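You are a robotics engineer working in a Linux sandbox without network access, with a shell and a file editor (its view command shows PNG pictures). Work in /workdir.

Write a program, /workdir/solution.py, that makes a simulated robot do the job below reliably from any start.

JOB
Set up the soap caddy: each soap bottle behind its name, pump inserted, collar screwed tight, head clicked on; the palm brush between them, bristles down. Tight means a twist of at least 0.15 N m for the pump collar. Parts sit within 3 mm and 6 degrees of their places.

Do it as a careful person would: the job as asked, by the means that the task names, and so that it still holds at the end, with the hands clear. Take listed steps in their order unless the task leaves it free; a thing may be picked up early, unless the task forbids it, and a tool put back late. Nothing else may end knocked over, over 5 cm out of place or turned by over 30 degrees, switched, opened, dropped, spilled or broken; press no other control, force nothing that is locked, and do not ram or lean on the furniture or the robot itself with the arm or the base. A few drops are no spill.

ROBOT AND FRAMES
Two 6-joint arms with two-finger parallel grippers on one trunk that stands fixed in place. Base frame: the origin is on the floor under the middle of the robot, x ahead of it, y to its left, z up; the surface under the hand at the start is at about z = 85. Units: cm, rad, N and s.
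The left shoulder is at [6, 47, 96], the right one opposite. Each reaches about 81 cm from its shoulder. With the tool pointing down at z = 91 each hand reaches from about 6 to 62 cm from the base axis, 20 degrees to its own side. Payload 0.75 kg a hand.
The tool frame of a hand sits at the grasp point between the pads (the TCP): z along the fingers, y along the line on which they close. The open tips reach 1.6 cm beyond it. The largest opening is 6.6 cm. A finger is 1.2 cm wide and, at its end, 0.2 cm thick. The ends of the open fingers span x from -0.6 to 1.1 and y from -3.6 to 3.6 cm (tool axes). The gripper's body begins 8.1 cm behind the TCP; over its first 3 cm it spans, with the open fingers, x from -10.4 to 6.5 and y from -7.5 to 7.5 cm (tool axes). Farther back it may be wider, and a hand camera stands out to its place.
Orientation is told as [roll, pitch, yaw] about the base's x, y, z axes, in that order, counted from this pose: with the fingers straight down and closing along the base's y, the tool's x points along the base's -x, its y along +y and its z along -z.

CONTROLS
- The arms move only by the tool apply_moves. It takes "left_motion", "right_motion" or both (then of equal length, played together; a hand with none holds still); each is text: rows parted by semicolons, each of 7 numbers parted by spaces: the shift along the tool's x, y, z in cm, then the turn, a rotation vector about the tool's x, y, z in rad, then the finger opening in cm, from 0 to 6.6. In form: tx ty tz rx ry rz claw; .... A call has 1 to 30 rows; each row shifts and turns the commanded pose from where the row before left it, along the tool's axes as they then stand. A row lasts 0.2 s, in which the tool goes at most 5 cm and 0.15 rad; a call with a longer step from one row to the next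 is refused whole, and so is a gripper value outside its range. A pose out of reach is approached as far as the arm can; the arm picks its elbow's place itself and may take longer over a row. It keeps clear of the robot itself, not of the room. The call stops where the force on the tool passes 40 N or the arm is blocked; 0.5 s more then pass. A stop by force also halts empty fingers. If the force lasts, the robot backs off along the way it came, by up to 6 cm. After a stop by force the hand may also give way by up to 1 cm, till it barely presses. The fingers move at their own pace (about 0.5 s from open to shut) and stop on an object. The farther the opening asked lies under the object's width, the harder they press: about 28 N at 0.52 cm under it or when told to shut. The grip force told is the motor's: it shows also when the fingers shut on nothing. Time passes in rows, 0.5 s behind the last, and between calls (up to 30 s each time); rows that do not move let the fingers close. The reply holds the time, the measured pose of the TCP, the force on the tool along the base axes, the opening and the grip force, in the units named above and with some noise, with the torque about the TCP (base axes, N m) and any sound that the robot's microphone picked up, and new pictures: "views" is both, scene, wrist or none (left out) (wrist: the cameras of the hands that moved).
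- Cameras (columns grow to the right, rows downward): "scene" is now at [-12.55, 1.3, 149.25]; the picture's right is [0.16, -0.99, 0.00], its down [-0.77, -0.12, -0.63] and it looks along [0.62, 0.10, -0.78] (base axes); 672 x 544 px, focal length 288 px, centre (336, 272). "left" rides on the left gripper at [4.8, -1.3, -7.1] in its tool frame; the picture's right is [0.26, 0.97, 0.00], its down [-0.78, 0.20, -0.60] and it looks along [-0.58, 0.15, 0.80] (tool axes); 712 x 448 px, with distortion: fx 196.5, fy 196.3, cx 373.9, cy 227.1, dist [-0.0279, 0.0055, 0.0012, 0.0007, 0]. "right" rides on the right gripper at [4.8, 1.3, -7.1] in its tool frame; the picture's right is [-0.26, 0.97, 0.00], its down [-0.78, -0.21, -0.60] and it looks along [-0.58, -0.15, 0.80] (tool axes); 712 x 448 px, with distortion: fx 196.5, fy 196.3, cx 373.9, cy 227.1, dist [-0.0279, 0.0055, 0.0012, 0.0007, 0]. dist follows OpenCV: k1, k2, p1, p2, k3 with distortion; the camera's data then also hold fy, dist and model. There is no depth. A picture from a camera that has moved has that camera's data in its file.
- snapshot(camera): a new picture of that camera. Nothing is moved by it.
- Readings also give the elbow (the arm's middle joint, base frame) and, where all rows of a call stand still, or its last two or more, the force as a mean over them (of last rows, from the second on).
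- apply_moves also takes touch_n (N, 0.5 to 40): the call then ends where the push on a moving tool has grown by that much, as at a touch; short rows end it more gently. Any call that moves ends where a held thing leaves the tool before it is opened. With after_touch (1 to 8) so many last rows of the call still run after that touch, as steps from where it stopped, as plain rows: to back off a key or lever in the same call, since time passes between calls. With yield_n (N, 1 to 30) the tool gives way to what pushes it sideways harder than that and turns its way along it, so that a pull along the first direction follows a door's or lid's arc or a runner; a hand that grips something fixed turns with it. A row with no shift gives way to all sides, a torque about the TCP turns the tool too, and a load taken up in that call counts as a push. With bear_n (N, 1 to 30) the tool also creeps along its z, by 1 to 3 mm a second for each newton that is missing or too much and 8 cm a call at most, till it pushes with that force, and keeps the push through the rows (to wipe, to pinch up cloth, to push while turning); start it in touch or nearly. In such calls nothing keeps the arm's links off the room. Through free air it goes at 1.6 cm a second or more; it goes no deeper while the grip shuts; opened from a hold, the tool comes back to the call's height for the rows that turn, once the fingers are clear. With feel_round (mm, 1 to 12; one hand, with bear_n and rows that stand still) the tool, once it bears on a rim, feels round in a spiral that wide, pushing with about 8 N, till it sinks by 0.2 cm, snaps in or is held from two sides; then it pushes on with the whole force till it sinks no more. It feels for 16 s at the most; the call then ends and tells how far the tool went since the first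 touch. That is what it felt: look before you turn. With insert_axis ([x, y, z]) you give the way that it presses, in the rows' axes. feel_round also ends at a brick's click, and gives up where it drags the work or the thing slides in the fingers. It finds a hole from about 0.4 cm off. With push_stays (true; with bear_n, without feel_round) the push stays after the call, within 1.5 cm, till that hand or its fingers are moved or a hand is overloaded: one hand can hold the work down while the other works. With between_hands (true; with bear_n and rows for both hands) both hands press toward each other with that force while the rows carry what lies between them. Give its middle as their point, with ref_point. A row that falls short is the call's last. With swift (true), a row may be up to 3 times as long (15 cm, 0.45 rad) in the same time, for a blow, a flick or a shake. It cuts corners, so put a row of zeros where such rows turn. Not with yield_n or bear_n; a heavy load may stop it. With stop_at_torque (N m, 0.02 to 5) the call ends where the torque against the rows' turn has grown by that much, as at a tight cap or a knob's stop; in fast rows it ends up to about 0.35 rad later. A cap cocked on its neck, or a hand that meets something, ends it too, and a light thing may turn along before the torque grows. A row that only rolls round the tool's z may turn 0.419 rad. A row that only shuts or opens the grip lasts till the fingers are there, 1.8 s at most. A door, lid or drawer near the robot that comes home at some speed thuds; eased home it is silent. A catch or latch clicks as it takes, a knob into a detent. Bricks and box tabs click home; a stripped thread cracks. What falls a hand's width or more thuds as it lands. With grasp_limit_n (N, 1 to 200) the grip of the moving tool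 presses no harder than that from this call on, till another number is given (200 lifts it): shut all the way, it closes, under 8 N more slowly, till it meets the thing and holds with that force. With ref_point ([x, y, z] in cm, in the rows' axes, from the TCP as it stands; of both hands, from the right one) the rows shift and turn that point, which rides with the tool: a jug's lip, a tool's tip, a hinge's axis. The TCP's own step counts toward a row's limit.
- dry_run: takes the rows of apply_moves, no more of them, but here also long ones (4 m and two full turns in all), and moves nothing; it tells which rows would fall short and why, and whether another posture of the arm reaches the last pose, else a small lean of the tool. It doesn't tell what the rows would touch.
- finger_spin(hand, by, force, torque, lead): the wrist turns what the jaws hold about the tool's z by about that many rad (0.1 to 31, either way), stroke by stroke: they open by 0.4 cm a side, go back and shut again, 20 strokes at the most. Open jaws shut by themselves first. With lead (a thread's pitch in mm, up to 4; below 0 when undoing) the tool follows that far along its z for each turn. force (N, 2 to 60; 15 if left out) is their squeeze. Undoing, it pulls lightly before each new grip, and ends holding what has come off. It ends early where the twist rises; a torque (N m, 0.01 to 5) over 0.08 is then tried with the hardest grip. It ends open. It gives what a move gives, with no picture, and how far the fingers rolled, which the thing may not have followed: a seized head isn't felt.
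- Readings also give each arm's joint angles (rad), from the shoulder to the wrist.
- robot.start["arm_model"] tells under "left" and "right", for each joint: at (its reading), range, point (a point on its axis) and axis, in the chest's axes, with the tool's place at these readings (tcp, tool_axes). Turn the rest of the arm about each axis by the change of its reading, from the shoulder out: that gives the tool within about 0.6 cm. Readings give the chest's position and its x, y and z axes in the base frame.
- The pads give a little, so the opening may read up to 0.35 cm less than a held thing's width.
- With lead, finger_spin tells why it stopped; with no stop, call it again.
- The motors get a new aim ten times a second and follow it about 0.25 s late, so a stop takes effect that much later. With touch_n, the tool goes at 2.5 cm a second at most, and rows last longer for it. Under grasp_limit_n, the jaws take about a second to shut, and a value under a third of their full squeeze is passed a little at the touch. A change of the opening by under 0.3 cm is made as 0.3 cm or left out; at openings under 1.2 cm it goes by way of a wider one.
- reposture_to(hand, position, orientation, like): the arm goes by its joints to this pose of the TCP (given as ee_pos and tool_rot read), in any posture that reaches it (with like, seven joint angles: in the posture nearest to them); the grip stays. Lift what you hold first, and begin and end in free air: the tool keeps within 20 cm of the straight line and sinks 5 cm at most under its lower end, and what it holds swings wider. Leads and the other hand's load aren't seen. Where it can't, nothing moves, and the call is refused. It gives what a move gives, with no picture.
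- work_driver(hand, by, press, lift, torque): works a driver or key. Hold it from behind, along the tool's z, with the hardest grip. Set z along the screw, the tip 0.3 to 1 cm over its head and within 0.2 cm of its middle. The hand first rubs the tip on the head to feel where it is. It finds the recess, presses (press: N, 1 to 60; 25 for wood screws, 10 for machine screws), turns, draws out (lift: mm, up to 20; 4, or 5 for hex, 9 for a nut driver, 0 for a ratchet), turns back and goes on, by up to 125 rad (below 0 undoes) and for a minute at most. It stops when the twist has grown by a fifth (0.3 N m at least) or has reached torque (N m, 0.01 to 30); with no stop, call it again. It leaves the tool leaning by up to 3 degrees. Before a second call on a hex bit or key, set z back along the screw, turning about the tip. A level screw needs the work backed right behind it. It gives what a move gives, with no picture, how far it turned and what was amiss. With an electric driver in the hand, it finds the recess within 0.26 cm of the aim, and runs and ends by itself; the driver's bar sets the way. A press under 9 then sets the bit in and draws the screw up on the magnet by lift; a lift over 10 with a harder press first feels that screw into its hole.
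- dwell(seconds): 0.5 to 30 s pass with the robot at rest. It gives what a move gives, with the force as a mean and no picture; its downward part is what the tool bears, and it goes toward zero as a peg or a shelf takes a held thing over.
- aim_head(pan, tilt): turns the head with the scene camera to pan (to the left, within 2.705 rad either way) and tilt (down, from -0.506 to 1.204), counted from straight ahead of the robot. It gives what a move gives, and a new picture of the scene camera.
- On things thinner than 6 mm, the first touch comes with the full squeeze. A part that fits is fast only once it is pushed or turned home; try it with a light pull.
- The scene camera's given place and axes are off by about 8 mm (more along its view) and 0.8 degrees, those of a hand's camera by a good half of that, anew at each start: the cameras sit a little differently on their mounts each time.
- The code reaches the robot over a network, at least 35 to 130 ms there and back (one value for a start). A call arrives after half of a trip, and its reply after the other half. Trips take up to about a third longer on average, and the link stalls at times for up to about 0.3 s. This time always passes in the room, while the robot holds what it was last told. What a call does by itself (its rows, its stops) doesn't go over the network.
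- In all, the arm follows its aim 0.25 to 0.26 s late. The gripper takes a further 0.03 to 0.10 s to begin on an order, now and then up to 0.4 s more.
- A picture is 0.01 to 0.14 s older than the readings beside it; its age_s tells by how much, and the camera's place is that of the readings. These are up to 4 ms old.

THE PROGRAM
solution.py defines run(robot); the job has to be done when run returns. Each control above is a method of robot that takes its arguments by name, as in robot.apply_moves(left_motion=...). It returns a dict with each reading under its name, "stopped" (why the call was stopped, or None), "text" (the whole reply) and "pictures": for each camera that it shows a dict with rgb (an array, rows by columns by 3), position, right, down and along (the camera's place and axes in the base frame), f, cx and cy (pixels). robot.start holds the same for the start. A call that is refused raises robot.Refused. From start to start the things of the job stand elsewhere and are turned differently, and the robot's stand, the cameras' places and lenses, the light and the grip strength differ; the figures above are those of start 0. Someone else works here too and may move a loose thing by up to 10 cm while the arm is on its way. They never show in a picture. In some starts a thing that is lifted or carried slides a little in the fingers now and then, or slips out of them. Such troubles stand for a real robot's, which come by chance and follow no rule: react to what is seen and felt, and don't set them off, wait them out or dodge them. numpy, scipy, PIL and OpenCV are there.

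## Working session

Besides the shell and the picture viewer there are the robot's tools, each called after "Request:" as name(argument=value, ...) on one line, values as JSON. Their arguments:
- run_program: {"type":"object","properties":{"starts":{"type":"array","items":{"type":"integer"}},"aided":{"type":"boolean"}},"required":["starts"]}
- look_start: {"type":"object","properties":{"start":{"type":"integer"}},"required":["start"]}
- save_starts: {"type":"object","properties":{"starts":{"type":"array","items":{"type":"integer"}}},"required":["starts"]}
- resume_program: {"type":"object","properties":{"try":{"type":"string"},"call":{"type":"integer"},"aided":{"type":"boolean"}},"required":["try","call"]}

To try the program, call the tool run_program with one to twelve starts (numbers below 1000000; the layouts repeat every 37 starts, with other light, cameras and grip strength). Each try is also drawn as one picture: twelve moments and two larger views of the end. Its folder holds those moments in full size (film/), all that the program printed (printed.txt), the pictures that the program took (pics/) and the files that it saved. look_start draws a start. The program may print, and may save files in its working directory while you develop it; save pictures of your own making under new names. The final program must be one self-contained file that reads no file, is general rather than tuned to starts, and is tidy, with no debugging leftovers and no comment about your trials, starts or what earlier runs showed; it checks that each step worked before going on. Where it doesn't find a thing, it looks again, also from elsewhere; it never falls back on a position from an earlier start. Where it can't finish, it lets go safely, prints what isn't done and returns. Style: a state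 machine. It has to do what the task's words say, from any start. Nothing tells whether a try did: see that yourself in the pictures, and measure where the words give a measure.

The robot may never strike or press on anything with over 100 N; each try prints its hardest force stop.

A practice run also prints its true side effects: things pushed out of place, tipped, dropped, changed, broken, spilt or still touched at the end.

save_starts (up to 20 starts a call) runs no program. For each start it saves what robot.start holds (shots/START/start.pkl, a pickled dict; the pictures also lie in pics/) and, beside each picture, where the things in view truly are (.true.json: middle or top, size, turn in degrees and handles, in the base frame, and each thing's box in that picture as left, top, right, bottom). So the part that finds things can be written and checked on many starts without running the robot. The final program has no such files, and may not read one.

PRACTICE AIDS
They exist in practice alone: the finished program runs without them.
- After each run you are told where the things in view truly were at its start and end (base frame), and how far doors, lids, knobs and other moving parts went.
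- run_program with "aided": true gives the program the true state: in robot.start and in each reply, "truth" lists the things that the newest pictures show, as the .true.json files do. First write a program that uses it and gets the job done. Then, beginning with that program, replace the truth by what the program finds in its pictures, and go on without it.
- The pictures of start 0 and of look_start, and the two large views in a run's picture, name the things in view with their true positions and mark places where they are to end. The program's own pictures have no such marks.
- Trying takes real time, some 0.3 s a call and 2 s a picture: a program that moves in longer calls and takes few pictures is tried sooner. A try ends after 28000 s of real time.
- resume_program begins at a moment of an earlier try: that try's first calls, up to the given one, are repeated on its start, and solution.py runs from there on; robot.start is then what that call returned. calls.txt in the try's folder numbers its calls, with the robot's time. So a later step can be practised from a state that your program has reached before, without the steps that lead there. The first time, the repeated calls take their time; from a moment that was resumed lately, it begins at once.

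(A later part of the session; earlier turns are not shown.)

```bash
cd /workdir && cat src/d_calib.py src/e_plan.py
```

```text
# ---------------------------------------------------------------- calibration

ERROR_SPREAD = np.r_[[0.02, 0.015, 0.015, 0.04, 0.04, 0.04], [1.0] * 3, [0.4, 0.4, 0.7], [0.008] * 3]


def rough_match(view, caddy, spread):
    """Match the caddy's outline to edges by one turn of the camera. Returns points, edge pixels and normals."""
    slope = slope_of(view.tint(WHITE), 2.0) * view.free[..., None]
    outline = caddy.outline(view, step=0.6)
    normals, local = view.outline(*outline)[1], view.local(outline[0])
    angles, sight = np.arange(-spread, spread + 1e-6, 0.012), unit(view.local(caddy.middle()))
    swings = Rotation.from_rotvec([(a, b, 0) for a, b in product(angles, angles)]).as_matrix()
    pixels = view.pixels(local @ np.vstack([turn(roll * sight) @ swings for roll in np.linspace(-0.6, 0.6, 9) * spread]))
    falls = np.clip(-(sample(slope, pixels) * normals).sum(-1), -10, 60)
    best = np.argmax(falls.sum(1))
    good = falls[best] > 15
    return outline[0][good], pixels[best, good], normals[good]


def lock_on_caddy(view, caddy):
    """Turn and shift a view's camera till the caddy's outline lies on its edges. Returns the share that fits."""
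    origin, prior, matches, share = view.position, np.diag([2.0] * 3 + [100.0] * 3), rough_match(view, caddy, 0.04), 0.0
    for reach in (20, 5, 4, 3, 2, 2):
        misfit, gradient = misfit_of(view, *matches)
        jacobian = -np.c_[gradient, cross(matches[0] - view.position, gradient)]
        weighted = jacobian.T * robust_weights(misfit, reach / 3)
        step = -np.linalg.solve(weighted @ jacobian + prior, weighted @ misfit + prior @ np.r_[view.position - origin, 0, 0, 0])
        view.position, view.axes = view.position + step[:3], turn(step[3:]) @ view.axes
        matches, seen = match_edges(view, caddy.shape, caddy.outline(view), min(reach, 4), 18)
        share = (np.abs(misfit_of(view, *matches)[0]) < 1).sum() / max(seen, 70)
    return share


def error_jacobian(arm, joints, points, gradient):
    """How the misfit of points that stand in the room changes with the arm's errors."""
    (_, axes, pivots, hinges), camera = arm.true_chain(joints), arm.camera_pose(joints)[0]
    by_joints = np.stack([(cross(hinge, points - pivot) * gradient).sum(1) for pivot, hinge in zip(pivots, hinges)], 1)
    return -np.c_[by_joints, gradient, gradient @ axes, cross(points - camera, gradient) @ axes]


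def telling_postures(arm, postures, marks, count):
    """The postures whose views of the marks tell most about the arm's errors, in an order that keeps the ways short."""
    lessons = []
    for joints in postures:
        points = marks[in_view(arm, joints, marks)]
        sights = points - arm.camera_pose(joints)[0]
        across = (np.eye(3) - unit(sights)[:, :, None] * unit(sights)[:, None]) / np.linalg.norm(sights, axis=1)[:, None, None]
        jacobian = 100 * error_jacobian(arm, joints, np.repeat(points, 3, 0), across.reshape(-1, 3))
        lessons.append(jacobian.T @ jacobian / len(marks))
    lessons, known, chosen = np.array(lessons), np.diag(ERROR_SPREAD ** -2.0), []
    for _ in range(min(count, len(postures))):
        gains = np.linalg.slogdet(known + lessons)[1]
        gains[chosen] = -np.inf
        chosen.append(int(np.argmax(gains)))
        known = known + lessons[chosen[-1]]
    ordered = [max(chosen, key=lambda k: in_view(arm, postures[k], marks).sum())]
    while len(ordered) < len(chosen):
        ordered.append(min(set(chosen) - set(ordered), key=lambda k: np.abs(postures[k] - postures[ordered[-1]]).max()))
    return postures[ordered]


class Calibration:
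    """Finds both arms' errors and the caddy's place from hand-camera views of the caddy."""

    def __init__(self, arms, caddy, views):
        self.arms, self.caddy, self.first_caddy, self.views = arms, caddy, caddy.moved(), views
        # For each arm its errors and the bias of its camera's edges; then the caddy's shift and turn.
        self.state, self.spread = np.zeros(35), np.r_[ERROR_SPREAD, 0.3, ERROR_SPREAD, 0.3, 1.5, 1.5, 0.03]
        self.apply()

    def apply(self):
        self.arms[0].errors, self.arms[1].errors = self.state[:15], self.state[16:31]
        self.caddy.place(self.first_caddy.foot + np.r_[self.state[32:34], 0], about_z(self.state[34]) @ self.first_caddy.axes)
        for view in self.views:
            view.position, view.axes = view.arm.camera_pose(view.joints)

    def solve(self):
        """Match roughly, then ever more closely. Returns the views that agree in the end."""
        for spread in (0.2, 0.06):
            self.adjust([rough_match(view, self.caddy, spread) for view in self.views], (40, 20, 10, 5, 3))
        for reach in (8, 6, 4, 3, 2, 2, 2):
            matches = [match_edges(view, self.caddy.shape, self.caddy.outline(view), reach, 18)[0] for view in self.views]
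            shares = self.adjust(matches, (reach / 3,) * 2)
        return [view for view, share in zip(self.views, shares) if share > 0.75]

    def adjust(self, matches, scales):
        """Gauss-Newton steps over all views. Returns for each view the share of its edges that fit."""
        matches = [(self.caddy.local(points), edges, normals) for points, edges, normals in matches]
        for scale in scales:
            normal, pull, shares = np.diag(self.spread ** -2.0), self.state / self.spread ** 2, []
            for view, (points, edges, normals) in zip(self.views, matches):
                first, points = 16 * self.arms.index(view.arm), self.caddy.at(points)
                misfit, gradient = misfit_of(view, points, edges, normals)
                misfit, jacobian = misfit + self.state[first + 15], np.zeros((len(points), 35))
                jacobian[:, first:first + 16] = np.c_[error_jacobian(view.arm, view.joints, points, gradient), np.ones(len(points))]
                jacobian[:, 32:] = np.c_[gradient[:, :2], cross(points - self.caddy.foot, gradient)[:, 2]]
                weighted = jacobian.T * robust_weights(misfit, scale) * 2.0 / max(1.0, scale) ** 2
                normal, pull = normal + weighted @ jacobian, pull + weighted @ misfit
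                shares.append((np.abs(misfit) < 1).sum() / max(len(misfit), 40))
            self.state = self.state - np.linalg.solve(normal, pull)
            self.apply()
        return shares


# ---------------------------------------------------------------- planning

HAND_BOXES = np.array([[(-0.5, 0, -8.5), (3.5, 7.5, 1.2)], [(4.75, 0, -8.2), (1.75, 2.5, 1.3)],
                       [(-6.7, 0, -11.6), (3.7, 2.2, 1.9)], [(0, 0, -15), (3, 3, 5.3)]])
NEAR_LIMIT, FAR_LIMIT = 32.0, 69.0
BACK_OFF = 8.0
SPINS = np.radians(np.arange(-180, 180, 10))
LEANS = (0.0, 0.25, 0.45, 0.65, 0.85, 1.05, 1.25, 1.45, 1.65)


class Hold(NamedTuple):
    """The pose of the TCP in a thing's axes."""
    point: np.ndarray
    axes: np.ndarray

    def spun(self, angles):
        return Hold(about_z(angles) @ self.point, about_z(angles) @ self.axes)

    def tool_on(self, thing):
        return thing.at(self.point), thing.axes @ self.axes

    def thing_at(self, point, axes):
        return point - axes @ self.axes.T @ self.point, axes @ self.axes.T


class Handling(NamedTuple):
    """How a part is gripped and seated."""
    height: float   # of the gripped point on the part's axis
    pad: tuple      # where that point lies in the tool's axes
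    width: float    # the opening read while the part is held
    opening: float  # the opening with which the fingers come and go
    lean: float     # the best lean of the tool
    depth: float    # how far the part sinks once it has begun to enter its seat

    def hold(self, lean):
        return Hold(self.height * UP - leaning(0, lean) @ self.pad, leaning(0, lean))


BOTTLE_HANDLING = Handling(7.8, (0.35, 0, 0.2), 5.0, OPEN, 0.55, 2.2)
HANDLING = {
    "dish bottle": BOTTLE_HANDLING,
    "hand bottle": BOTTLE_HANDLING,
    "insert": Handling(10.9, (0.3, 0, 0.7), 0.8, 3.2, 0.5, 8.5),
    "collar": Handling(1.25, (0.3, 0, 0.8), 3.3, 5.0, 0.35, 4.2),
    "head": Handling(1.4, (0.3, 0, 0.7), 2.3, 4.2, 0.35, 1.3),
    "brush": Handling(6.1, (0.3, 0, 0.5), 3.1, 5.0, 0.8, 2.2),
}


class Approach(NamedTuple):
    """A way to a thing: the arm, its hold before the spin about the thing's axis, and the way back."""
    cost: float
    arm: Arm
    hold: Hold
    spin: float
    away: np.ndarray

    def tool_on(self, thing, back=0.0):
        point, axes = self.hold.spun(self.spin).tool_on(thing)
        return point + back * self.away, axes


def finger_points(opening):
    sections = [section for near, far, count in zip(FINGER, FINGER[1:], (4, 2, 1, 1, 2))
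                for section in np.linspace(near, far, count, endpoint=False)]
    corners = np.array([finger_corners(section, opening, side) for section in sections for side in (-1, 1)])
    return np.concatenate([corners, (corners[:, :2] + corners[:, 2:]) / 2], 1).reshape(-1, 3)


def arm_cloud(arm, joints, opening, load=NOTHING):
    """Points on the hand, its load and the forearm, and the room that each of them needs."""
    fingers, body = finger_points(opening), np.vstack([box_points(middle, half, 3.0) for middle, half in HAND_BOXES])
    point, axes, pivots, _ = arm.true_chain(joints)
    hand = point[..., None, :] + np.vstack([fingers, body, load]) @ inverse(axes)
    forearm = np.linspace(pivots[..., 3, :], pivots[..., 2, :], 8, axis=-2)
    return np.concatenate([hand, forearm], -2), np.repeat([0.15, 0.7, 0.3, 4.5], [len(fingers), len(body), len(load), 8])


def clearance(arm, joints, opening, obstacles, load=NOTHING, partner=None):
    """Spare room, up to 2 cm, between an arm and the counter, the obstacles and the other arm."""
    cloud, needs = arm_cloud(arm, joints, opening, load)
    distances = np.minimum(cloud[..., 2] - COUNTER + 0.6 * (needs < 0.2), needs + 2)
    for thing in obstacles:
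        distances = np.minimum(distances, thing.distance(cloud, needs + 2))
    other, other_needs = partner or arm_cloud(arm.partner, arm.partner.joints, arm.partner.gap)
    near = ((cloud > other.min(0) - 12) & (cloud < other.max(0) + 12)).all(-1)
    gaps, nearest = cKDTree(other).query(cloud[near])
    distances[near] = np.minimum(distances[near], gaps - 1.8 * other_needs[nearest] - 0.2)
    return (distances - needs).min(-1)


def crowding(room):
    return np.where(room > 0, 3 * ramp(room, 1.2, 0) ** 2, np.inf)


def path_strain(arm, paths):
    """The worst strain along each path; infinite where the wrist would have to flip."""
    smooth = (np.abs(np.diff(paths, axis=-2)).max((-1, -2)) < 0.9) & (np.ptp(np.sign(paths[..., 4]), axis=-1) == 0)
    return np.where(smooth, arm.strain(paths).max(-1), np.inf)


def in_view(arm, joints, points):
    """Which of the points the hand's camera would see past the fingers and their load."""
    position, axes = arm.camera_pose(joints)
    local = (points - position[..., None, :]) @ axes
    return (sample(arm.lens.free, arm.lens.pixels(local)) > 0.99) & (local[..., 2] > 3)


def plan_approach(arm, thing, hold, opening, obstacles, rise, picking):
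    """The best way for a hand to come to a thing, or leave it, while the thing can rise straight up."""
    points, axes = hold.spun(SPINS).tool_on(thing)
    best = Approach(np.inf, arm, hold, 0.0, UP)
    for aways in (-axes[..., 2], np.tile(UP, (len(SPINS), 1))):
        shifts = np.stack([BACK_OFF * aways, 0.4 * BACK_OFF * aways, 0 * aways] + [0 * aways + k * rise * UP for k in (0.5, 1)], 1)
        paths = arm.solve(points[:, None] + shifts, np.repeat(axes[:, None], 5, 1))
        costs = path_strain(arm, paths) + 0.6 * np.abs(paths[:, 2, 3]) + 0.3 * (paths[:, 2, 5] / np.pi) ** 2
        if picking:
            position, camera = arm.camera_pose(paths[:, :2])
            sight = np.einsum("nki,nkij->nkj", thing.at(hold.point * UP) - position, camera)
            costs += 3 * ramp((sight[..., 1] / sight[..., 2]).min(1), -0.7, -1.0)
            shut = finger_points(HANDLING[thing.kind].width + 1.2) @ inverse(axes) + points[:, None]
            costs += 3 * ramp(thing.distance(shut, 1.0).min(1), 0.2, -0.2)
        if picking and thing.kind == "head":
            costs += crowding(2 * (0.7 - np.abs(axes[..., 1] @ thing.axes[:, 0])))
        hopeful = np.flatnonzero(costs < min(best.cost, 50))
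        if len(hopeful):
            room = clearance(arm, paths[hopeful], opening, obstacles).min(1)
            if picking:
                room = np.minimum(room, 3 * clearance(arm, paths[hopeful, :3], opening, thing.family()).min(1))
            costs = costs[hopeful] + crowding(room)
            if costs.min() < best.cost:
                k = hopeful[np.argmin(costs)]
                best = Approach(float(costs.min()), arm, hold, SPINS[k], aways[k])
    return best


def plan_transfer(arms, part, goal, obstacles, rises):
    """The best approach for picking a part up that also lets the same hand put it at the goal."""
    handling, best = HANDLING[part.kind], Approach(np.inf, None, None, 0.0, UP)
    for lean, arm in product(sorted(LEANS, key=lambda lean: abs(lean - handling.lean)), arms):
        hold, cost = handling.hold(lean), 1.5 * abs(lean - handling.lean)
        if cost < best.cost:
            pick = plan_approach(arm, part, hold, handling.opening, obstacles, rises[0], True)
            cost += pick.cost
        if cost < best.cost:
            cost += plan_approach(arm, goal, hold, handling.opening, obstacles, rises[1], False).cost
        if cost < best.cost:
            best = pick._replace(cost=cost)
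    return best


def plan_route(arm, goal, obstacles, load=NOTHING):
    """A joint path to the goal, by way of raised postures where the straight one is crowded."""
    def detours(joints):
        point, axes = arm.pose(joints)
        inward = unit((arm.shoulder - point) * [1, 1, 0])
        shifts = np.array([up * UP + back * inward for up, back in ((5, 0), (10, 0), (6, 7), (16, 0), (13, 10), (22, 14))])
        if len(load):
            shifts[:, 0] = np.maximum(shifts[:, 0], min(0, NEAR_LIMIT - point[0]))
        postures = arm.postures(point + shifts, np.tile(axes, (len(shifts), 1, 1)), joints)
        return [joints] + [posture for posture in postures if np.isfinite(arm.strain(posture))]

    routes = [np.array([arm.joints, first, second, goal]) for first, second in product(detours(arm.joints), detours(goal))]
    routes.sort(key=lambda route: np.linalg.norm(np.diff(arm.pose(route)[0], axis=0), axis=1).sum())
    best, best_room = None, -np.inf
    for route in routes:
        path = np.vstack([arm.sweep(a, b) for a, b in zip(route, route[1:]) if np.any(a != b)] or [goal])
        steps = np.vstack([arm.joints, path])
        steps = np.insert(steps, range(1, len(steps)), (steps[1:] + steps[:-1]) / 2, axis=0)
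        points, room = arm.pose(steps)[0], clearance(arm, steps, max(arm.gap, arm.opening), obstacles, load)
        room = np.minimum(room, max(FAR_LIMIT, points[0, 0], points[-1, 0]) + 2 - points[:, 0])
        needed = np.min([room[end] + 0.25 * np.linalg.norm(points - points[end], axis=1) for end in (0, -1)], 0)
        spare = (room - np.minimum(needed, 1.9)).min()
        if spare > best_room:
            best, best_room = path, spare
        if spare > -0.2:
            break
    if best_room < -1.2 or clearance(arm, goal, arm.opening, obstacles, load) < -0.6:
        arm.mishaps.append(goal)
        raise Setback("there is no clear route")
    return best


def plan_views_near(arm, point, axes, marks, obstacles, load):
    """Two postures near a pose from which the camera best fixes the place of the marks."""
    ahead = unit(cross(axes[:, 1], UP))
    frame = np.array([ahead, cross(UP, ahead), UP])
    tilts = (0.0, 0.3) if len(load) else (0.0, 0.35, 0.7)
    grid = np.array(list(product((3, 0, -4, -8, -13), (-7, -3.5, 0, 3.5, 7), (0, 3, 7, 11), tilts)))
    tilted = Rotation.from_rotvec(grid[:, 3:] * frame[1]).as_matrix() @ axes
    postures = arm.postures(point + grid[:, :3] @ frame, tilted)
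    shares = in_view(arm, postures, marks).mean(-1)
    usable = (arm.strain(postures) < 4) & (shares > 0.3)
    if len(load):
        usable &= arm.pose(postures)[0][:, 0] > min(NEAR_LIMIT, point[0] - 1)
    usable[usable] = clearance(arm, postures[usable], arm.gap, obstacles, load) > 0.8
    if not usable.any():
        raise Setback("the seat cannot be seen from nearby")
    postures, shares, offsets = postures[usable], shares[usable], np.linalg.norm(grid[usable] * [1, 1, 1, 15], axis=1)
    sights = marks.mean(0) - arm.camera_pose(postures)[0]
    across = np.eye(3) - unit(sights)[:, :, None] * unit(sights)[:, None]
    knowledge = across * (shares ** 2 / np.maximum((sights ** 2).sum(1), 100))[:, None, None]
    doubt = np.linalg.inv(knowledge[:, None] + knowledge + np.diag([1e-5, 1e-5, 4e-4]))
    burdens = 0.025 * offsets + 0.06 * arm.strain(postures)
    costs = np.sqrt(doubt[..., 0, 0] + doubt[..., 1, 1]) * (1 + burdens[:, None] + burdens)
    pair = sorted(set(np.unravel_index(np.argmin(costs), costs.shape)), key=lambda k: -offsets[k])
    return postures[pair]


def lookouts(arm, marks, obstacles, floor, seed=0):
    """Random postures above a floor from which the camera sees most of the marks, and how much of them."""
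    random, count = np.random.default_rng(seed), 6000
    points = marks.mean(0) * [1, 1, 0] + random.uniform([-24, -18, floor], [16, 18, floor + 9], (count, 3))
    axes = leaning(arm.heading_to(points) + random.uniform(-0.8, 0.8, count), random.uniform(0, 1.1, count),
                   random.choice([0, 1, 2], count) * random.uniform(-1.6, 1.6, count))
    postures = arm.postures(points, axes)
    postures = postures[(arm.strain(postures) < 1.0) & (points[:, 0] > 20) & (np.abs(postures[:, 3]) < 1.3)]
    shares = in_view(arm, postures, marks).mean(-1)
    ample = np.flatnonzero(shares > 0.8 * shares.max(initial=0))[:400]
    postures, shares = postures[ample], shares[ample]
    cloud, needs = arm_cloud(arm, postures, OPEN)
    safe = (cloud[..., 2] - needs > floor - 3).all(1) & (cloud[..., 0] < FAR_LIMIT + 2).all(1) & (shares > 0)
    safe &= clearance(arm, postures, OPEN, obstacles) > 1.9
    return postures[safe], shares[safe]


def lookout_behind(arm, marks, outward, obstacles):
    """A posture from which the camera sees marks on a face that is turned away from the robot, or None."""
    random, count = np.random.default_rng(0), 4000
    cameras = marks.mean(0) + np.outer(random.uniform(5, 15, count), outward) + random.uniform([0, -9, 14], [0, 9, 22], (count, 3))
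    axes = leaning(arm.heading_to(cameras) + random.uniform(-0.7, 0.7, count), random.uniform(0, 1.1, count),
                   random.uniform(-3.0, 3.0, count))
    postures = arm.postures(cameras - axes @ arm.mount()[0], axes)
    merit = in_view(arm, postures, marks).mean(-1) * (unit(cameras - marks.mean(0)) @ outward) * (arm.strain(postures) < 2)
    for k in np.argsort(-merit)[:300]:
        cloud, needs = arm_cloud(arm, postures[k], OPEN)
        low, far = (cloud[:, 2] - needs).min() < COUNTER + 11, cloud[:, 0].max() > FAR_LIMIT + 1
        if merit[k] > 0.15 and not low and not far and clearance(arm, postures[k], OPEN, obstacles) > 1.9:
            return postures[k]
    return None


class Twist(NamedTuple):
    """How one hand holds a bottle while the other turns its collar, from a first spin to a last."""
    cost: float
    brace: Approach
    turner: Approach
    last_spin: float


def plan_strokes(arm, collar, obstacles, partner):
    """The best approach for turning a collar clockwise beside the other hand, and the spin at which a stroke ends."""
    handling, best = HANDLING["collar"], (Approach(np.inf, arm, None, 0.0, UP), 0.0)
    spins = arm.heading_to(collar.foot) + np.radians(np.arange(100, -101, -5))
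    for lean in (0.0, 0.3, 0.55, 0.8, 1.0, 1.2):
        hold = handling.hold(lean)
        points, axes = hold.spun(spins).tool_on(collar)
        postures = arm.postures(points, axes)
        costs = arm.strain(postures) + np.where(np.abs(postures[:, 3]) < 1.45, 0, np.inf)
        hopeful = costs < 3.5
        room = clearance(arm, postures[hopeful], handling.opening, obstacles, partner=partner)
        costs[hopeful], costs[~hopeful] = costs[hopeful] + crowding(room), np.inf
        jumps = np.abs(np.diff(postures, axis=0)).max(1) > 0.3
        for first in np.flatnonzero(np.isfinite(costs)):
            spans = range(first + 6, min(first + 33, len(spins)))
            cost, last = min(((costs[first:k + 1].max() + 45 / (k - first) + 0.5 * lean, k)
                              for k in spans if not jumps[first:k].any()), default=(np.inf, 0))
            if cost < best[0].cost:
                away = -axes[first, :, 2]
                ways = arm.solve(points[first] + np.outer([0, 3, 6], away), np.tile(axes[first], (3, 1, 1)), postures[first])
                if np.isfinite(path_strain(arm, ways)) and clearance(arm, ways, handling.opening, obstacles, partner=partner).min() > 0:
                    best = Approach(cost, arm, hold, spins[first], away), spins[last]
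    return best


def plan_twist(arms, bottle, collar, obstacles):
    """The best way for one hand to hold a bottle from the side while the other screws its collar on."""
    best, upright = Twist(np.inf, None, None, 0.0), Thing(bottle.kind, bottle.foot)
    bare = [thing for thing in obstacles if thing.kind != "collar" or thing not in bottle.family()]
    for arm, lean in product(arms, (1.1, 1.25, 1.4)):
        hold, options = BOTTLE_HANDLING._replace(height=7.3).hold(lean), []
        spins = arm.heading_to(bottle.foot) + np.radians(np.arange(-70, 71, 14))
        for spin, point, axes in zip(spins, *hold.spun(spins).tool_on(upright)):
            path = arm.solve(point - np.outer([7, 3.5, 0], axes[:, 2]), np.tile(axes, (3, 1, 1)))
            cost = 0.6 * float(path_strain(arm, path))
            if cost < best.cost:
                cost += float(crowding(clearance(arm, path, OPEN, [t for t in obstacles if t is not bottle]).min()))
                options.append((Approach(cost, arm, hold, spin, -axes[:, 2]), path[-1]))
        for brace, posture in sorted(options, key=lambda option: option[0].cost)[:4]:
            if brace.cost + 1.4 < best.cost:
                partner = arm_cloud(arm, posture, BOTTLE_HANDLING.width)
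                turner, last_spin = plan_strokes(arm.partner, collar, bare, partner)
                if brace.cost + turner.cost < best.cost:
                    best = Twist(brace.cost + turner.cost, brace, turner, last_spin)
    return best
```

```bash
cd /workdir && cat src/f_scene.py
```

```text
# ---------------------------------------------------------------- what is on the counter

STOCK = {"caddy": 1, "stand": 1, "dish bottle": 1, "hand bottle": 1, "brush": 1, "collar": 2, "head": 2, "insert": 2}
WORK_MIDDLE, WORK_EXTENT = np.array([51.5, 8.0, COUNTER]), (24.5, 53.0)
UPRIGHT_YAWS = {"caddy": range(40, 141, 5), "stand": range(0, 180, 10), "head": range(0, 360, 20), "insert": ()}
LEAST_SCORE = {"caddy": 0.6, "stand": 0.45, "dish bottle": 0.45, "hand bottle": 0.35, "brush": 0.35,
               "collar": 0.6, "head": 0.62, "insert": 0.55}
# The ways in which a part comes to rest when it falls: how far it is tipped, and how it is rolled about its axis.
FALLEN = {"dish bottle": [(90, 0)], "hand bottle": [(90, 0)], "brush": [(98, 0)], "insert": [(84, 0)],
          "collar": [(90, 0)], "head": [(90, 90), (90, -90)]}
ON_COUNTER = (0.8, 0.8, 0.08, 0, 0, 0.15)
IN_SEAT = (0.25, 0.25, 0.08, 0.004, 0.004, 0)
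GOOD_SHARE = 0.42


def resting(kind, spot, axes):
    """A thing with these axes that rests on the counter with its middle over a spot."""
    thing = Thing(kind, spot, axes)
    return thing.moved(np.r_[(spot - thing.middle())[:2], COUNTER - thing.at(thing.shape.skin)[:, 2].min()])


def upright_poses(kind, spot):
    return [Thing(kind, spot, about_z(np.radians(yaw))) for yaw in UPRIGHT_YAWS.get(kind, [0])]


def fallen_poses(kind, spot):
    return [resting(kind, spot, about_z(np.radians(yaw)) @ about_y(np.radians(tip)) @ about_z(np.radians(roll)))
            for tip, roll in FALLEN.get(kind, ()) for yaw in range(0, 360, 12)]


class Scene:
    """The things that rest on the counter, what they carry, and the thing in a hand."""

    def __init__(self):
        self.loose, self.held = [], None

    def things(self, without=None):
        left_out = without.family() if without else []
        return [thing for root in self.loose for thing in root.family() if thing not in left_out]

    def all_of(self, kind):
        known = self.things() + (self.held.family() if self.held else [])
        return [thing for thing in known if thing.kind == kind and not thing.doubted]

    def one(self, kind):
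        return next(iter(self.all_of(kind)), None)

    def lineage(self, thing):
        """The things that carry a thing, from the counter up, and the thing itself."""
        return [carrier for carrier in self.things() if thing in carrier.family()]

    def remove(self, thing):
        carriers = self.lineage(thing)
        (carriers[-2].carries if len(carriers) > 1 else self.loose).remove(thing)

    def others(self, thing):
        return [other for other in self.things() if other is not thing]

    def match(self, thing, view, radius):
        """Search round a thing's place. Returns the best score, the pose there, and how much of it should show."""
        wide = radius > 5
        free = uncovered(view, self.things(thing) if wide else self.others(thing))
        expected = (sample(free, view.project(thing.outline(view)[0])) > 0.5).mean()
        if thing.kind == "head":
            turns = np.radians(range(-180, 180, 20))
        elif len(thing.shape.boxes) or thing.tilt() > 0.5:
            turns = np.radians(range(-48, 49, 6) if wide else range(-12, 13, 4))
        else:
            turns = [0.0]
        found = search(view, free, [thing.moved(rotation=about_z(angle)) for angle in turns], (radius, radius))
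        return (*(found[0] if found else (0.0, thing)), expected)

    def discover(self, kind, view, trials, extent):
        """Add the things of a kind that show in a view and are not known yet."""
        missing = STOCK[kind] - len(self.all_of(kind))
        if missing <= 0 or not trials:
            return
        found = [thing for score, thing in search(view, uncovered(view, self.things()), trials, extent)
                 if score > LEAST_SCORE[kind] and self.plausible(thing)]
        self.loose += found[:missing]
        if found and kind == "stand":
            found[0].carries = [Thing("insert", found[0].at([x, 0, 0.9])) for x in (-2.8, 2.8)]

    def plausible(self, thing):
        skin = thing.at(thing.shape.skin)
        return all(other.distance(skin, 0.0).min() > -0.9 for other in self.things(thing))

    def take_stock(self, view):
        """Bring the known things up to date from a wide view, and add those that are missing."""
        for thing in sorted(self.loose, key=lambda thing: list(STOCK).index(thing.kind)):
            score, _, expected = self.match(thing, view, 1.6)
            if expected > 0.3 and score < 0.75 * expected * LEAST_SCORE[thing.kind]:
                score, pose, _ = self.match(thing, view, 12.0)
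                if score > LEAST_SCORE[thing.kind] * (0.7 if thing.carries else 1.0):
                    thing.place(pose.foot, pose.axes)
                    thing.doubted = False
                elif expected > 0.8 and not thing.carries and thing.kind != "caddy":
                    self.loose.remove(thing)
        for kind in STOCK:
            self.discover(kind, view, upright_poses(kind, WORK_MIDDLE), WORK_EXTENT)

    def refine(self, thing, view):
        """Mend a thing's place a little by one more close view."""
        share, pose = fit(thing, [view], self.others(thing), (0.08, 0.08, 0.02, 0, 0, 0.002), reaches=(5, 3, 2, 2))
        if share > GOOD_SHARE:
            thing.place(pose.foot, pose.axes)

    def locate(self, thing, views):
        """Fit a thing, and those that carry it, to close views. Returns whether it is there."""
        root, *carried = self.lineage(thing)
        share, pose = fit(root, views, self.others(root), ON_COUNTER, reaches=(8, 5, 4, 3, 2, 2))
        for radius, enough in ((2.5, 0.7), (12.0, GOOD_SHARE)):
            if share < enough:
                score, start, expected = self.match(root, views[-1], radius)
                if score > 0.2 and (expected > 0.3 or root is thing):
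                    recent = views if norm(start.foot - root.foot) < 2.5 else views[-1:]
                    other_share, other_pose = fit(start, recent, self.things(root), ON_COUNTER)
                    if other_share > max(share + 0.08, GOOD_SHARE):
                        share, pose = other_share, other_pose
        for member, inner in zip([root] + carried, carried + [None]):
            if share > GOOD_SHARE * 0.8:
                member.place(pose.foot, pose.axes)
            if inner:
                share, pose = fit(inner, views, self.others(inner), IN_SEAT)
        return share > GOOD_SHARE * 0.8

    def free_spots(self, view, room):
        """Places on the counter with bare room around them."""
        spots = np.array(list(product(np.arange(35, 52, 2.5), np.arange(-30, 41, 2.5), [COUNTER])))
        discs = spots[:, None] + np.vstack([circle(0, radius, np.linspace(0, 6.2, 20)) for radius in (0.8, 2.2, 3.6, 5)])
        bare = sample(view.colour, view.project(discs)).max((1, 2)) < 105
        for thing in self.things():
            bare &= np.linalg.norm(thing.at(thing.shape.skin)[:, :2] - spots[:, None, :2], axis=2).min(1) > room
        return spots[bare]


HOLE_SPACING = 7.5
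NAMES_READ = 0.12


def name_evidence(view, caddy, others):
    """Above zero if the green name shows at the caddy's +x end or the orange one at its -x end, below if swapped."""
    eye, evidence = caddy.local(view.position), 0.0
    face, ratio = np.sign(eye[1]) * 3.5, np.log((view.colour[..., 0] + 4) / (view.colour[..., 1] + 4))
    free = uncovered(view, [other for other in others if norm(other.middle() - view.position) < norm(caddy.foot - view.position) + 5])
    for end in (1, -1):
        patch = view.project(caddy.at([[end * x, face, z] for x in np.arange(4.0, 10.6, 0.1) for z in np.linspace(1.0, 2.0, 5)]))
        lettered, seen = np.repeat(np.abs(np.arange(4.0, 10.6, 0.1) - HOLE_SPACING) < 2.1, 5), sample(free, patch) > 0.99
        facing = unit(eye - [end * HOLE_SPACING, face, 1.5])[1] * np.sign(face)
        if facing > 0.25 and seen[lettered].mean() > 0.6 and seen[~lettered].mean() > 0.3:
            tinge = sample(ratio, patch)[seen & lettered].mean() - np.median(sample(ratio, patch)[seen & ~lettered])
            evidence -= end * np.sign(tinge) * np.clip(abs(tinge) - 0.03, 0, 0.15)
    return evidence
```

```bash
cd /workdir && sed -n 1,420p src/g_job.py
```

```text
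# ---------------------------------------------------------------- the job

CADDY_FLOOR = 0.8
# How high the foot of a seated part lies over the foot of the insert or bottle that takes it.
SEAT_HEIGHT = {"insert": 3.1, "collar": 7.9, "head": 10.8}
THREAD_TRAVEL, THREAD_TURN = 0.6, 4 * np.pi
CLICK_TRAVEL = 0.45
GIVE = 0.9
TWIST_WANTED = 0.28
MOST_SETBACKS = 7


class State(Enum):
    FIND_CADDY = auto()
    CALIBRATE = auto()
    READ_NAMES = auto()
    SURVEY = auto()
    CHOOSE = auto()
    SEEK = auto()
    PLAN = auto()
    PICK = auto()
    CARRY = auto()
    SEAT = auto()
    LET_GO = auto()
    BRACE = auto()
    SCREW = auto()
    CLICK = auto()
    RECOVER = auto()
    FINISH = auto()
    DONE = auto()


class Step(NamedTuple):
    action: str
    kind: str
    bottle: str = ""

    def __str__(self):
        return f"{self.action} the {self.kind}" + (f" of the {self.bottle}" if self.bottle not in ("", self.kind) else "")


class Job:
    """The state machine. Each state has a method of its name, which returns the next state."""

    def __init__(self, robot):
        self.robot, self.scene = robot, Scene()
        self.arms = left, right = Arm(robot, "left"), Arm(robot, "right")
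        left.partner, right.partner = right, left
        self.head_camera = self.overview = None
        self.holes, self.steps, self.step, self.setbacks = {}, [], None, {}
        # The part in transfer, the spot on the counter if it is not bound for its seat, and how it is held.
        self.part = self.spot = self.way = self.hold = self.twist = None
        self.hold_share = 0.0

    def run(self, state=State.FIND_CADDY):
        while state is not State.DONE:
            try:
                state = getattr(self, state.name.lower())()
            except (Setback, self.robot.Refused) as setback:
                print(f"Setback in {state.name}: {setback}")
                self.setbacks[self.step] = self.setbacks.get(self.step, 0) + 1
                state = State.FINISH if self.setbacks[self.step] > MOST_SETBACKS + 4 else State.RECOVER

    # Knowledge

    def base_of(self, step):
        """The thing that takes the step's part, if it is ready for it."""
        if step.kind not in SEAT_HEIGHT:
            return self.scene.one("caddy")
        bottle = self.scene.one(step.bottle)
        return bottle and bottle.part(step.bottle if step.kind == "insert" else "insert")

    def seated(self, step):
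        base = self.base_of(step)
        return base and base.part(step.kind)

    def is_done(self, step):
        part = self.seated(step)
        return bool(part) and (step.action == "seat" or part.fast)

    def seat_of(self, step):
        base = self.base_of(step)
        if step.kind in SEAT_HEIGHT:
            return base.on_axis(SEAT_HEIGHT[step.kind])
        return base.at([self.holes[step.kind], 0, CADDY_FLOOR])

    def goal(self):
        """The part, upright where it is to be put."""
        return Thing(self.part.kind, self.seat_of(self.step) if self.spot is None else self.spot)

    def entry_depth(self):
        return HANDLING[self.part.kind].depth if self.spot is None else 0.0

    def rise_of(self, part):
        return HANDLING[part.kind].depth + 1.5 if part not in self.scene.loose else 3.0

    # Motion

    def load_of(self, arm):
        """Points on what the hand carries, in its own axes."""
        if not self.scene.held or arm is not self.way.arm:
            return NOTHING
        point, axes = self.hold.tool_on(self.scene.held)
        return (np.vstack([thing.at(thing.shape.skin) for thing in self.scene.held.family()]) - point) @ axes

    def go(self, arm, posture):
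        with suppress(Shortfall):
            return arm.travel(plan_route(arm, posture, self.scene.things(), self.load_of(arm)))
        arm.travel(plan_route(arm, posture, self.scene.things(), self.load_of(arm)))

    def park(self, arm):
        """Take an empty hand out of the way."""
        point = np.array([33.0, 42.0 * arm.side, 116.0])
        if norm(arm.pose()[0] - point) > 3 and not len(self.load_of(arm)):
            self.go(arm, arm.postures(point, leaning(arm.heading_to(point), 0.3)))

    def back_away(self, arm, away, distance=6.0):
        point, axes = arm.pose()
        arm.follow(arm.line(point + distance * away, axes, step=1.5))

    def lower(self, arm, point, axes):
        """Lower the tool in short steps till something holds it up. Returns how far above the point that is."""
        arm.anchor()
        level = arm.pose()[0][2]
        while level > point[2] - GIVE and arm.pose()[0][2] - level < GIVE:
            level = max(level - 0.7, point[2] - GIVE - 0.01)
            arm.follow(arm.line(np.r_[point[:2], level], axes, arm.goal, 0.35), rest=1, touching=True)
        return arm.pose()[0][2] - point[2]

    def press(self, arm, pushes):
        """Bear down harder and harder till a snap is heard."""
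        for push in pushes:
            if "snap" not in arm.heard:
                point, axes = arm.pose()
                arm.follow(arm.line(point, axes, arm.goal).repeat(2, 0), rest=2, touching=True, push=push)
        return "snap" in arm.heard

    # Seeing

    def head_view(self):
        view = View(self.robot.snapshot(camera="scene")["pictures"]["scene"])
        view.position, view.axes = self.head_camera or (view.position, view.axes)
        for arm in self.arms:
            cloud, needs = arm_cloud(arm, arm.joints, arm.gap, self.load_of(arm))
            view.free[view.cover(cloud[needs < 1], 3) | view.cover(cloud[needs > 1], 20)] = 0
        return view

    def look(self, arm):
        """A hand's view; what the hand holds is checked in it and then struck from it."""
        view = arm.look()
        if len(self.load_of(arm)):
            self.check_hold(arm, view)
            view.free = uncovered(view, self.scene.held.family())
        return view

    def check_hold(self, arm, view):
        """Make sure that the part is still in the hand, and find its new pose if it has slid."""
        part, (point, axes) = self.scene.held, arm.pose()
        if arm.gap < 0.5 * HANDLING[part.kind].width:
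            raise Setback(f"the {part.kind} is no longer in the hand")
        part.place(*self.hold.thing_at(point, axes))
        pivot, riders = HANDLING[part.kind].height, part.family()[1:]
        share, _ = fit(part, [view], riders, (0.02, 0.02, 0.02, 0.003, 0.003, 0.003), axes, pivot, (3, 2))
        if share < 0.8 * self.hold_share:
            starts = [part.moved(-sunk * UP, turn(swing * axes[:, 1]), pivot)
                      for sunk, swing in product((0.0, 0.4, 0.9), (0.0, -0.15, 0.15))]
            best, pose = max((fit(start, [view], (), (0.25, 0.03, 0.25, 0.005, 0.1, 0.005), axes, pivot, (9, 6, 4, 3, 2))
                              for start in starts), key=lambda result: result[0])
            if best > share + 0.12:
                part.place(pose.foot, pose.axes)
                self.hold, self.hold_share = Hold(part.local(point), part.axes.T @ axes), best

    def watch(self, arm, thing, point, axes):
        """Fix a thing's place from two postures near a pose. Returns the views, or None if it is not there."""
        skin, views = thing.shape.skin, []
        marks = thing.at(skin[skin[:, 2] > thing.shape.height - 3.4])
        for posture in plan_views_near(arm, point, axes, marks, self.scene.things(), self.load_of(arm)):
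            self.go(arm, posture)
            views.append(self.look(arm))
            before = thing.middle()
            found = self.scene.locate(thing, views)
            if found and norm(thing.middle() - before) > 2.5:
                return views[-1:]
        return views if found else None

    # States: getting ready

    def find_caddy(self):
        for arm in self.arms:
            arm.opening = OPEN
            self.park(arm)
        for spot in ((45, 8), (50, 25), (50, -10)):
            offset = np.r_[spot, COUNTER] - self.robot.start["pictures"]["scene"]["position"]
            reply = self.robot.aim_head(pan=float(np.arctan2(offset[1], offset[0])), tilt=float(np.arcsin(-unit(offset)[2])))
            self.scene, self.head_camera = Scene(), None
            self.scene.take_stock(View(reply["pictures"]["scene"]))
            if self.scene.one("caddy"):
                return State.CALIBRATE
        raise Setback("the caddy is not in sight")

    def calibrate(self):
        caddy = self.scene.one("caddy")
        marks, views = caddy.at(box_points(*caddy.shape.boxes[0], 4.0)), []
        for arm in self.arms:
            postures, _ = lookouts(arm, marks, self.scene.things(), COUNTER + 19, self.setbacks.get(None, 0))
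            for posture in telling_postures(arm, postures, marks, 9):
                self.go(arm, posture)
                views.append(arm.look())
            self.park(arm)
        self.name_views = Calibration(self.arms, caddy, views).solve()
        if min(sum(view.arm is arm for view in self.name_views) for arm in self.arms) < 7:
            for arm in self.arms:
                arm.errors = np.zeros(15)
            raise Setback("the views of the caddy do not agree")
        view = self.head_view()
        if lock_on_caddy(view, caddy) < 0.5:
            raise Setback("the caddy is not where the hands saw it")
        self.head_camera = view.position, view.axes
        self.scene.loose = [caddy]
        self.scene.take_stock(view)
        return State.READ_NAMES

    def read_names(self):
        caddy = self.scene.one("caddy")
        votes = [name_evidence(view, caddy, self.scene.others(caddy)) for view in self.name_views]
        far_side = np.sign(caddy.axes[0, 1]) * 3.5
        for arm, end in product(self.arms, (HOLE_SPACING, -HOLE_SPACING)):
            if abs(np.sum(votes)) < NAMES_READ:
                marks = caddy.at([[end + x, far_side, 1.5] for x in np.linspace(-2.5, 2.5, 9)])
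                posture = lookout_behind(arm, marks, np.sign(far_side) * caddy.axes[:, 1], self.scene.things())
                if posture is not None:
                    self.park(arm.partner)
                    self.go(arm, posture)
                    view = arm.look()
                    self.scene.locate(caddy, [view])
                    votes.append(name_evidence(view, caddy, self.scene.others(caddy)))
        if abs(np.sum(votes)) < NAMES_READ:
            raise Setback("the names on the caddy cannot be read")
        dish_end = np.sign(np.sum(votes)) * HOLE_SPACING
        self.holes = {"dish bottle": dish_end, "hand bottle": -dish_end, "brush": 0.0}
        bottles = sorted(("dish bottle", "hand bottle"), key=lambda kind: -caddy.at([self.holes[kind], 0, 0])[1])
        for bottle in bottles:
            self.steps += [Step("seat", bottle, bottle), Step("seat", "insert", bottle),
                           Step("seat", "collar", bottle), Step("tighten", "collar", bottle)]
        self.steps += [Step(action, "head", bottle) for bottle in bottles for action in ("seat", "click")]
        self.steps.append(Step("seat", "brush"))
        return State.SURVEY

    def survey(self):
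        for arm in self.arms:
            self.park(arm)
        self.overview = self.head_view()
        self.scene.take_stock(self.overview)
        return State.CARRY if self.scene.held else State.CHOOSE

    # States: deciding

    def open_steps(self):
        """The steps that can be taken, in order. A bottle that was taken out for its collar waits for that."""
        blocked = set()
        for step in self.steps:
            bottle = self.scene.one(step.bottle)
            waits = (step.kind == step.bottle and bottle and bottle.set_aside
                     and not any(self.given_up(other) for other in self.steps if other.bottle == step.bottle)
                     and not self.is_done(Step("tighten", "collar", step.bottle)))
            if self.is_done(step) or waits:
                continue
            if self.given_up(step) or (step.bottle in blocked and step.kind != step.bottle):
                blocked.add(step.bottle)
            else:
                yield step

    def given_up(self, step):
        return self.setbacks.get(step, 0) >= MOST_SETBACKS

    def choose(self):
        self.step = next(self.open_steps(), None)
        if self.step is None:
            return State.FINISH
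        if self.step.action == "click":
            return State.CLICK
        if self.step.kind == "collar":
            bottle = self.scene.one(self.step.bottle)
            collar = Thing("collar", self.seat_of(self.step) - THREAD_TRAVEL * UP)
            self.twist = plan_twist(self.arms, bottle, collar, self.scene.things())
            if self.twist.cost > 10.5 and not bottle.set_aside:
                return self.set_aside(bottle)
            if self.step.action == "tighten":
                return State.BRACE
        return State.PLAN

    def spare_parts(self):
        return [part for part in self.scene.all_of(self.step.kind) if self.scene.lineage(part)[0].kind in (part.kind, "stand")]

    def plan(self):
        if not self.spare_parts():
            return State.SEEK
        goal, depth = Thing(self.step.kind, self.seat_of(self.step)), HANDLING[self.step.kind].depth
        ways = [(plan_transfer(self.arms, part, goal, self.scene.things(part), (self.rise_of(part), depth + 1.5)), part)
                for part in self.spare_parts()]
        way, part = min(ways, key=lambda entry: entry[0].cost + 0.02 * norm(entry[1].foot - goal.foot))
        if way.cost < 9:
            self.way, self.part, self.spot = way, part, None
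            return State.PICK
        return self.set_aside(self.scene.one(self.step.bottle) if part.kind == "insert" else part)

    def set_aside(self, part):
        """Plan to put a part on a free spot from which the step can be done."""
        seat, obstacles, best = self.seat_of(self.step), self.scene.things(part), (np.inf, None, None)
        spots = self.scene.free_spots(self.overview, 6.5)
        for spot in sorted(spots, key=lambda spot: norm(spot - [40, 0, COUNTER]))[:24:2]:
            moved = Thing(part.kind, spot)
            if part.kind == self.step.kind:
                onward = plan_transfer(self.arms, moved, Thing(part.kind, seat), obstacles, (3.0, HANDLING[part.kind].depth + 1.5))
            else:
                collar = Thing("collar", spot + (SEAT_HEIGHT["insert"] + SEAT_HEIGHT["collar"] - THREAD_TRAVEL) * UP)
                onward = plan_twist(self.arms, moved, collar, obstacles + [moved])
            if onward.cost < best[0]:
                way = plan_transfer(self.arms, part, moved, obstacles, (self.rise_of(part), 2.0))
                best = min(best, (way.cost + onward.cost, way, spot), key=lambda entry: entry[0])
            if best[0] < 5:
                break
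        if best[1] is None:
            raise Setback(f"no hand can bring the {part.kind} to where it is needed")
        self.part, (_, self.way, self.spot) = part, best
        return State.PICK

    def seek(self):
        """Look for a missing part, also lying down, and also with the hands' cameras."""
        kind = self.step.kind
        self.scene.discover(kind, self.overview, fallen_poses(kind, WORK_MIDDLE), WORK_EXTENT)
        for x, y in product((38, 58), (0, 25, -25, 48)):
            if self.spare_parts():
                return State.PLAN
            spot, arm = np.array([x, y, COUNTER]), self.arms[y <= 0]
            postures, shares = lookouts(arm, spot + circle(0, 12, np.arange(12.0)), self.scene.things(), COUNTER + 21,
                                        self.setbacks.get(self.step, 0))
            if len(postures):
                self.park(arm.partner)
                self.go(arm, postures[np.argmax(shares)])
                view = arm.look()
                for sought in ("stand", kind) if kind == "insert" else (kind,):
                    self.scene.discover(sought, view, upright_poses(sought, spot), (13, 16))
                    self.scene.discover(sought, view, fallen_poses(sought, spot), (13, 16))
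        if not self.spare_parts():
            for thing in self.scene.things():
                thing.doubted = False
            raise Setback(f"no {kind} is in sight")
        return State.PLAN

    # States: moving a part

    def pick(self):
        if not self.grasp(self.part):
            return State.CHOOSE
        self.take_up(self.way.arm, self.part)
        return State.CARRY

    def grasp(self, part):
        """Close the fingers on a part. Returns False if it has moved so far that a new plan is needed."""
        arm, way, handling = self.way.arm, self.way, HANDLING[part.kind]
        planned_point, planned_axes = way.tool_on(part)
        self.park(arm.partner)
        arm.opening = handling.opening
        views = self.watch(arm, part, *way.tool_on(part, 5.0))
        for back in (BACK_OFF, 3.0):
            if not views:
                self.lose_sight_of(part)
            point, axes = way.tool_on(part)
            if norm(point - planned_point) > 2.5 or norm(turn_vector(axes @ planned_axes.T)) > 0.35:
                return False
            if back == BACK_OFF:
                self.go(arm, arm.postures(*way.tool_on(part, back)))
            else:
                arm.follow(arm.line(*way.tool_on(part, back), step=1.5))
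                views = views if self.scene.locate(part, views + [arm.look()]) else None
        if not views:
            self.lose_sight_of(part)
        if norm(way.tool_on(part)[0] - point) > 1.0:
            self.back_away(arm, way.away)
            return False
        point, axes = way.tool_on(part)
        arm.follow(arm.line(point, axes), rest=1)
        arm.settle(point, axes, 0.18, 0.2, 3)
        arm.grip(0)
        if abs(arm.gap - handling.width) > 0.6:
            raise Setback(f"the fingers did not close on the {part.kind}")
        return True

    def lose_sight_of(self, part):
        part.doubted = not part.carries and self.scene.lineage(part)[0].kind != "caddy"
        raise Setback(f"the {part.kind} is not where it was seen")

    def take_up(self, arm, part):
        """Note how the fingers hold the part, and lift it clear."""
        view, rise, height = arm.look(), self.rise_of(part), HANDLING[part.kind].height
        point, axes = arm.pose()
        centred = part.moved(axes[:, 1] * ((point - part.on_axis(height)) @ axes[:, 1]))
        self.hold_share, pose = fit(centred, [view], self.scene.others(part), (0.04, 0.06, 0.04, 0.01, 0.01, 0.05), axes, height)
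        part.place(pose.foot, pose.axes)
        self.scene.remove(part)
        self.scene.held, self.hold = part, Hold(part.local(point), part.axes.T @ axes)
        view.free = uncovered(view, part.family())
        arm.follow(arm.line(point + rise * UP, axes))

    def carry(self):
        arm, part, depth = self.way.arm, self.part, self.entry_depth()
        way = plan_approach(arm, self.goal(), self.hold, HANDLING[part.kind].opening, self.scene.things(), depth + 1.5, False)
        if np.isinf(way.cost):
            return self.put_down()
        self.way = way
        if self.spot is None:
            point, axes = way.tool_on(self.goal())
            if not self.watch(arm, self.base_of(self.step), point + (depth + 2.0) * UP, axes):
                raise Setback(f"the seat of the {part.kind} is not where it was seen")
            if norm(way.tool_on(self.goal())[0] - point) > 2.0:
                return State.CARRY
        return State.SEAT
```

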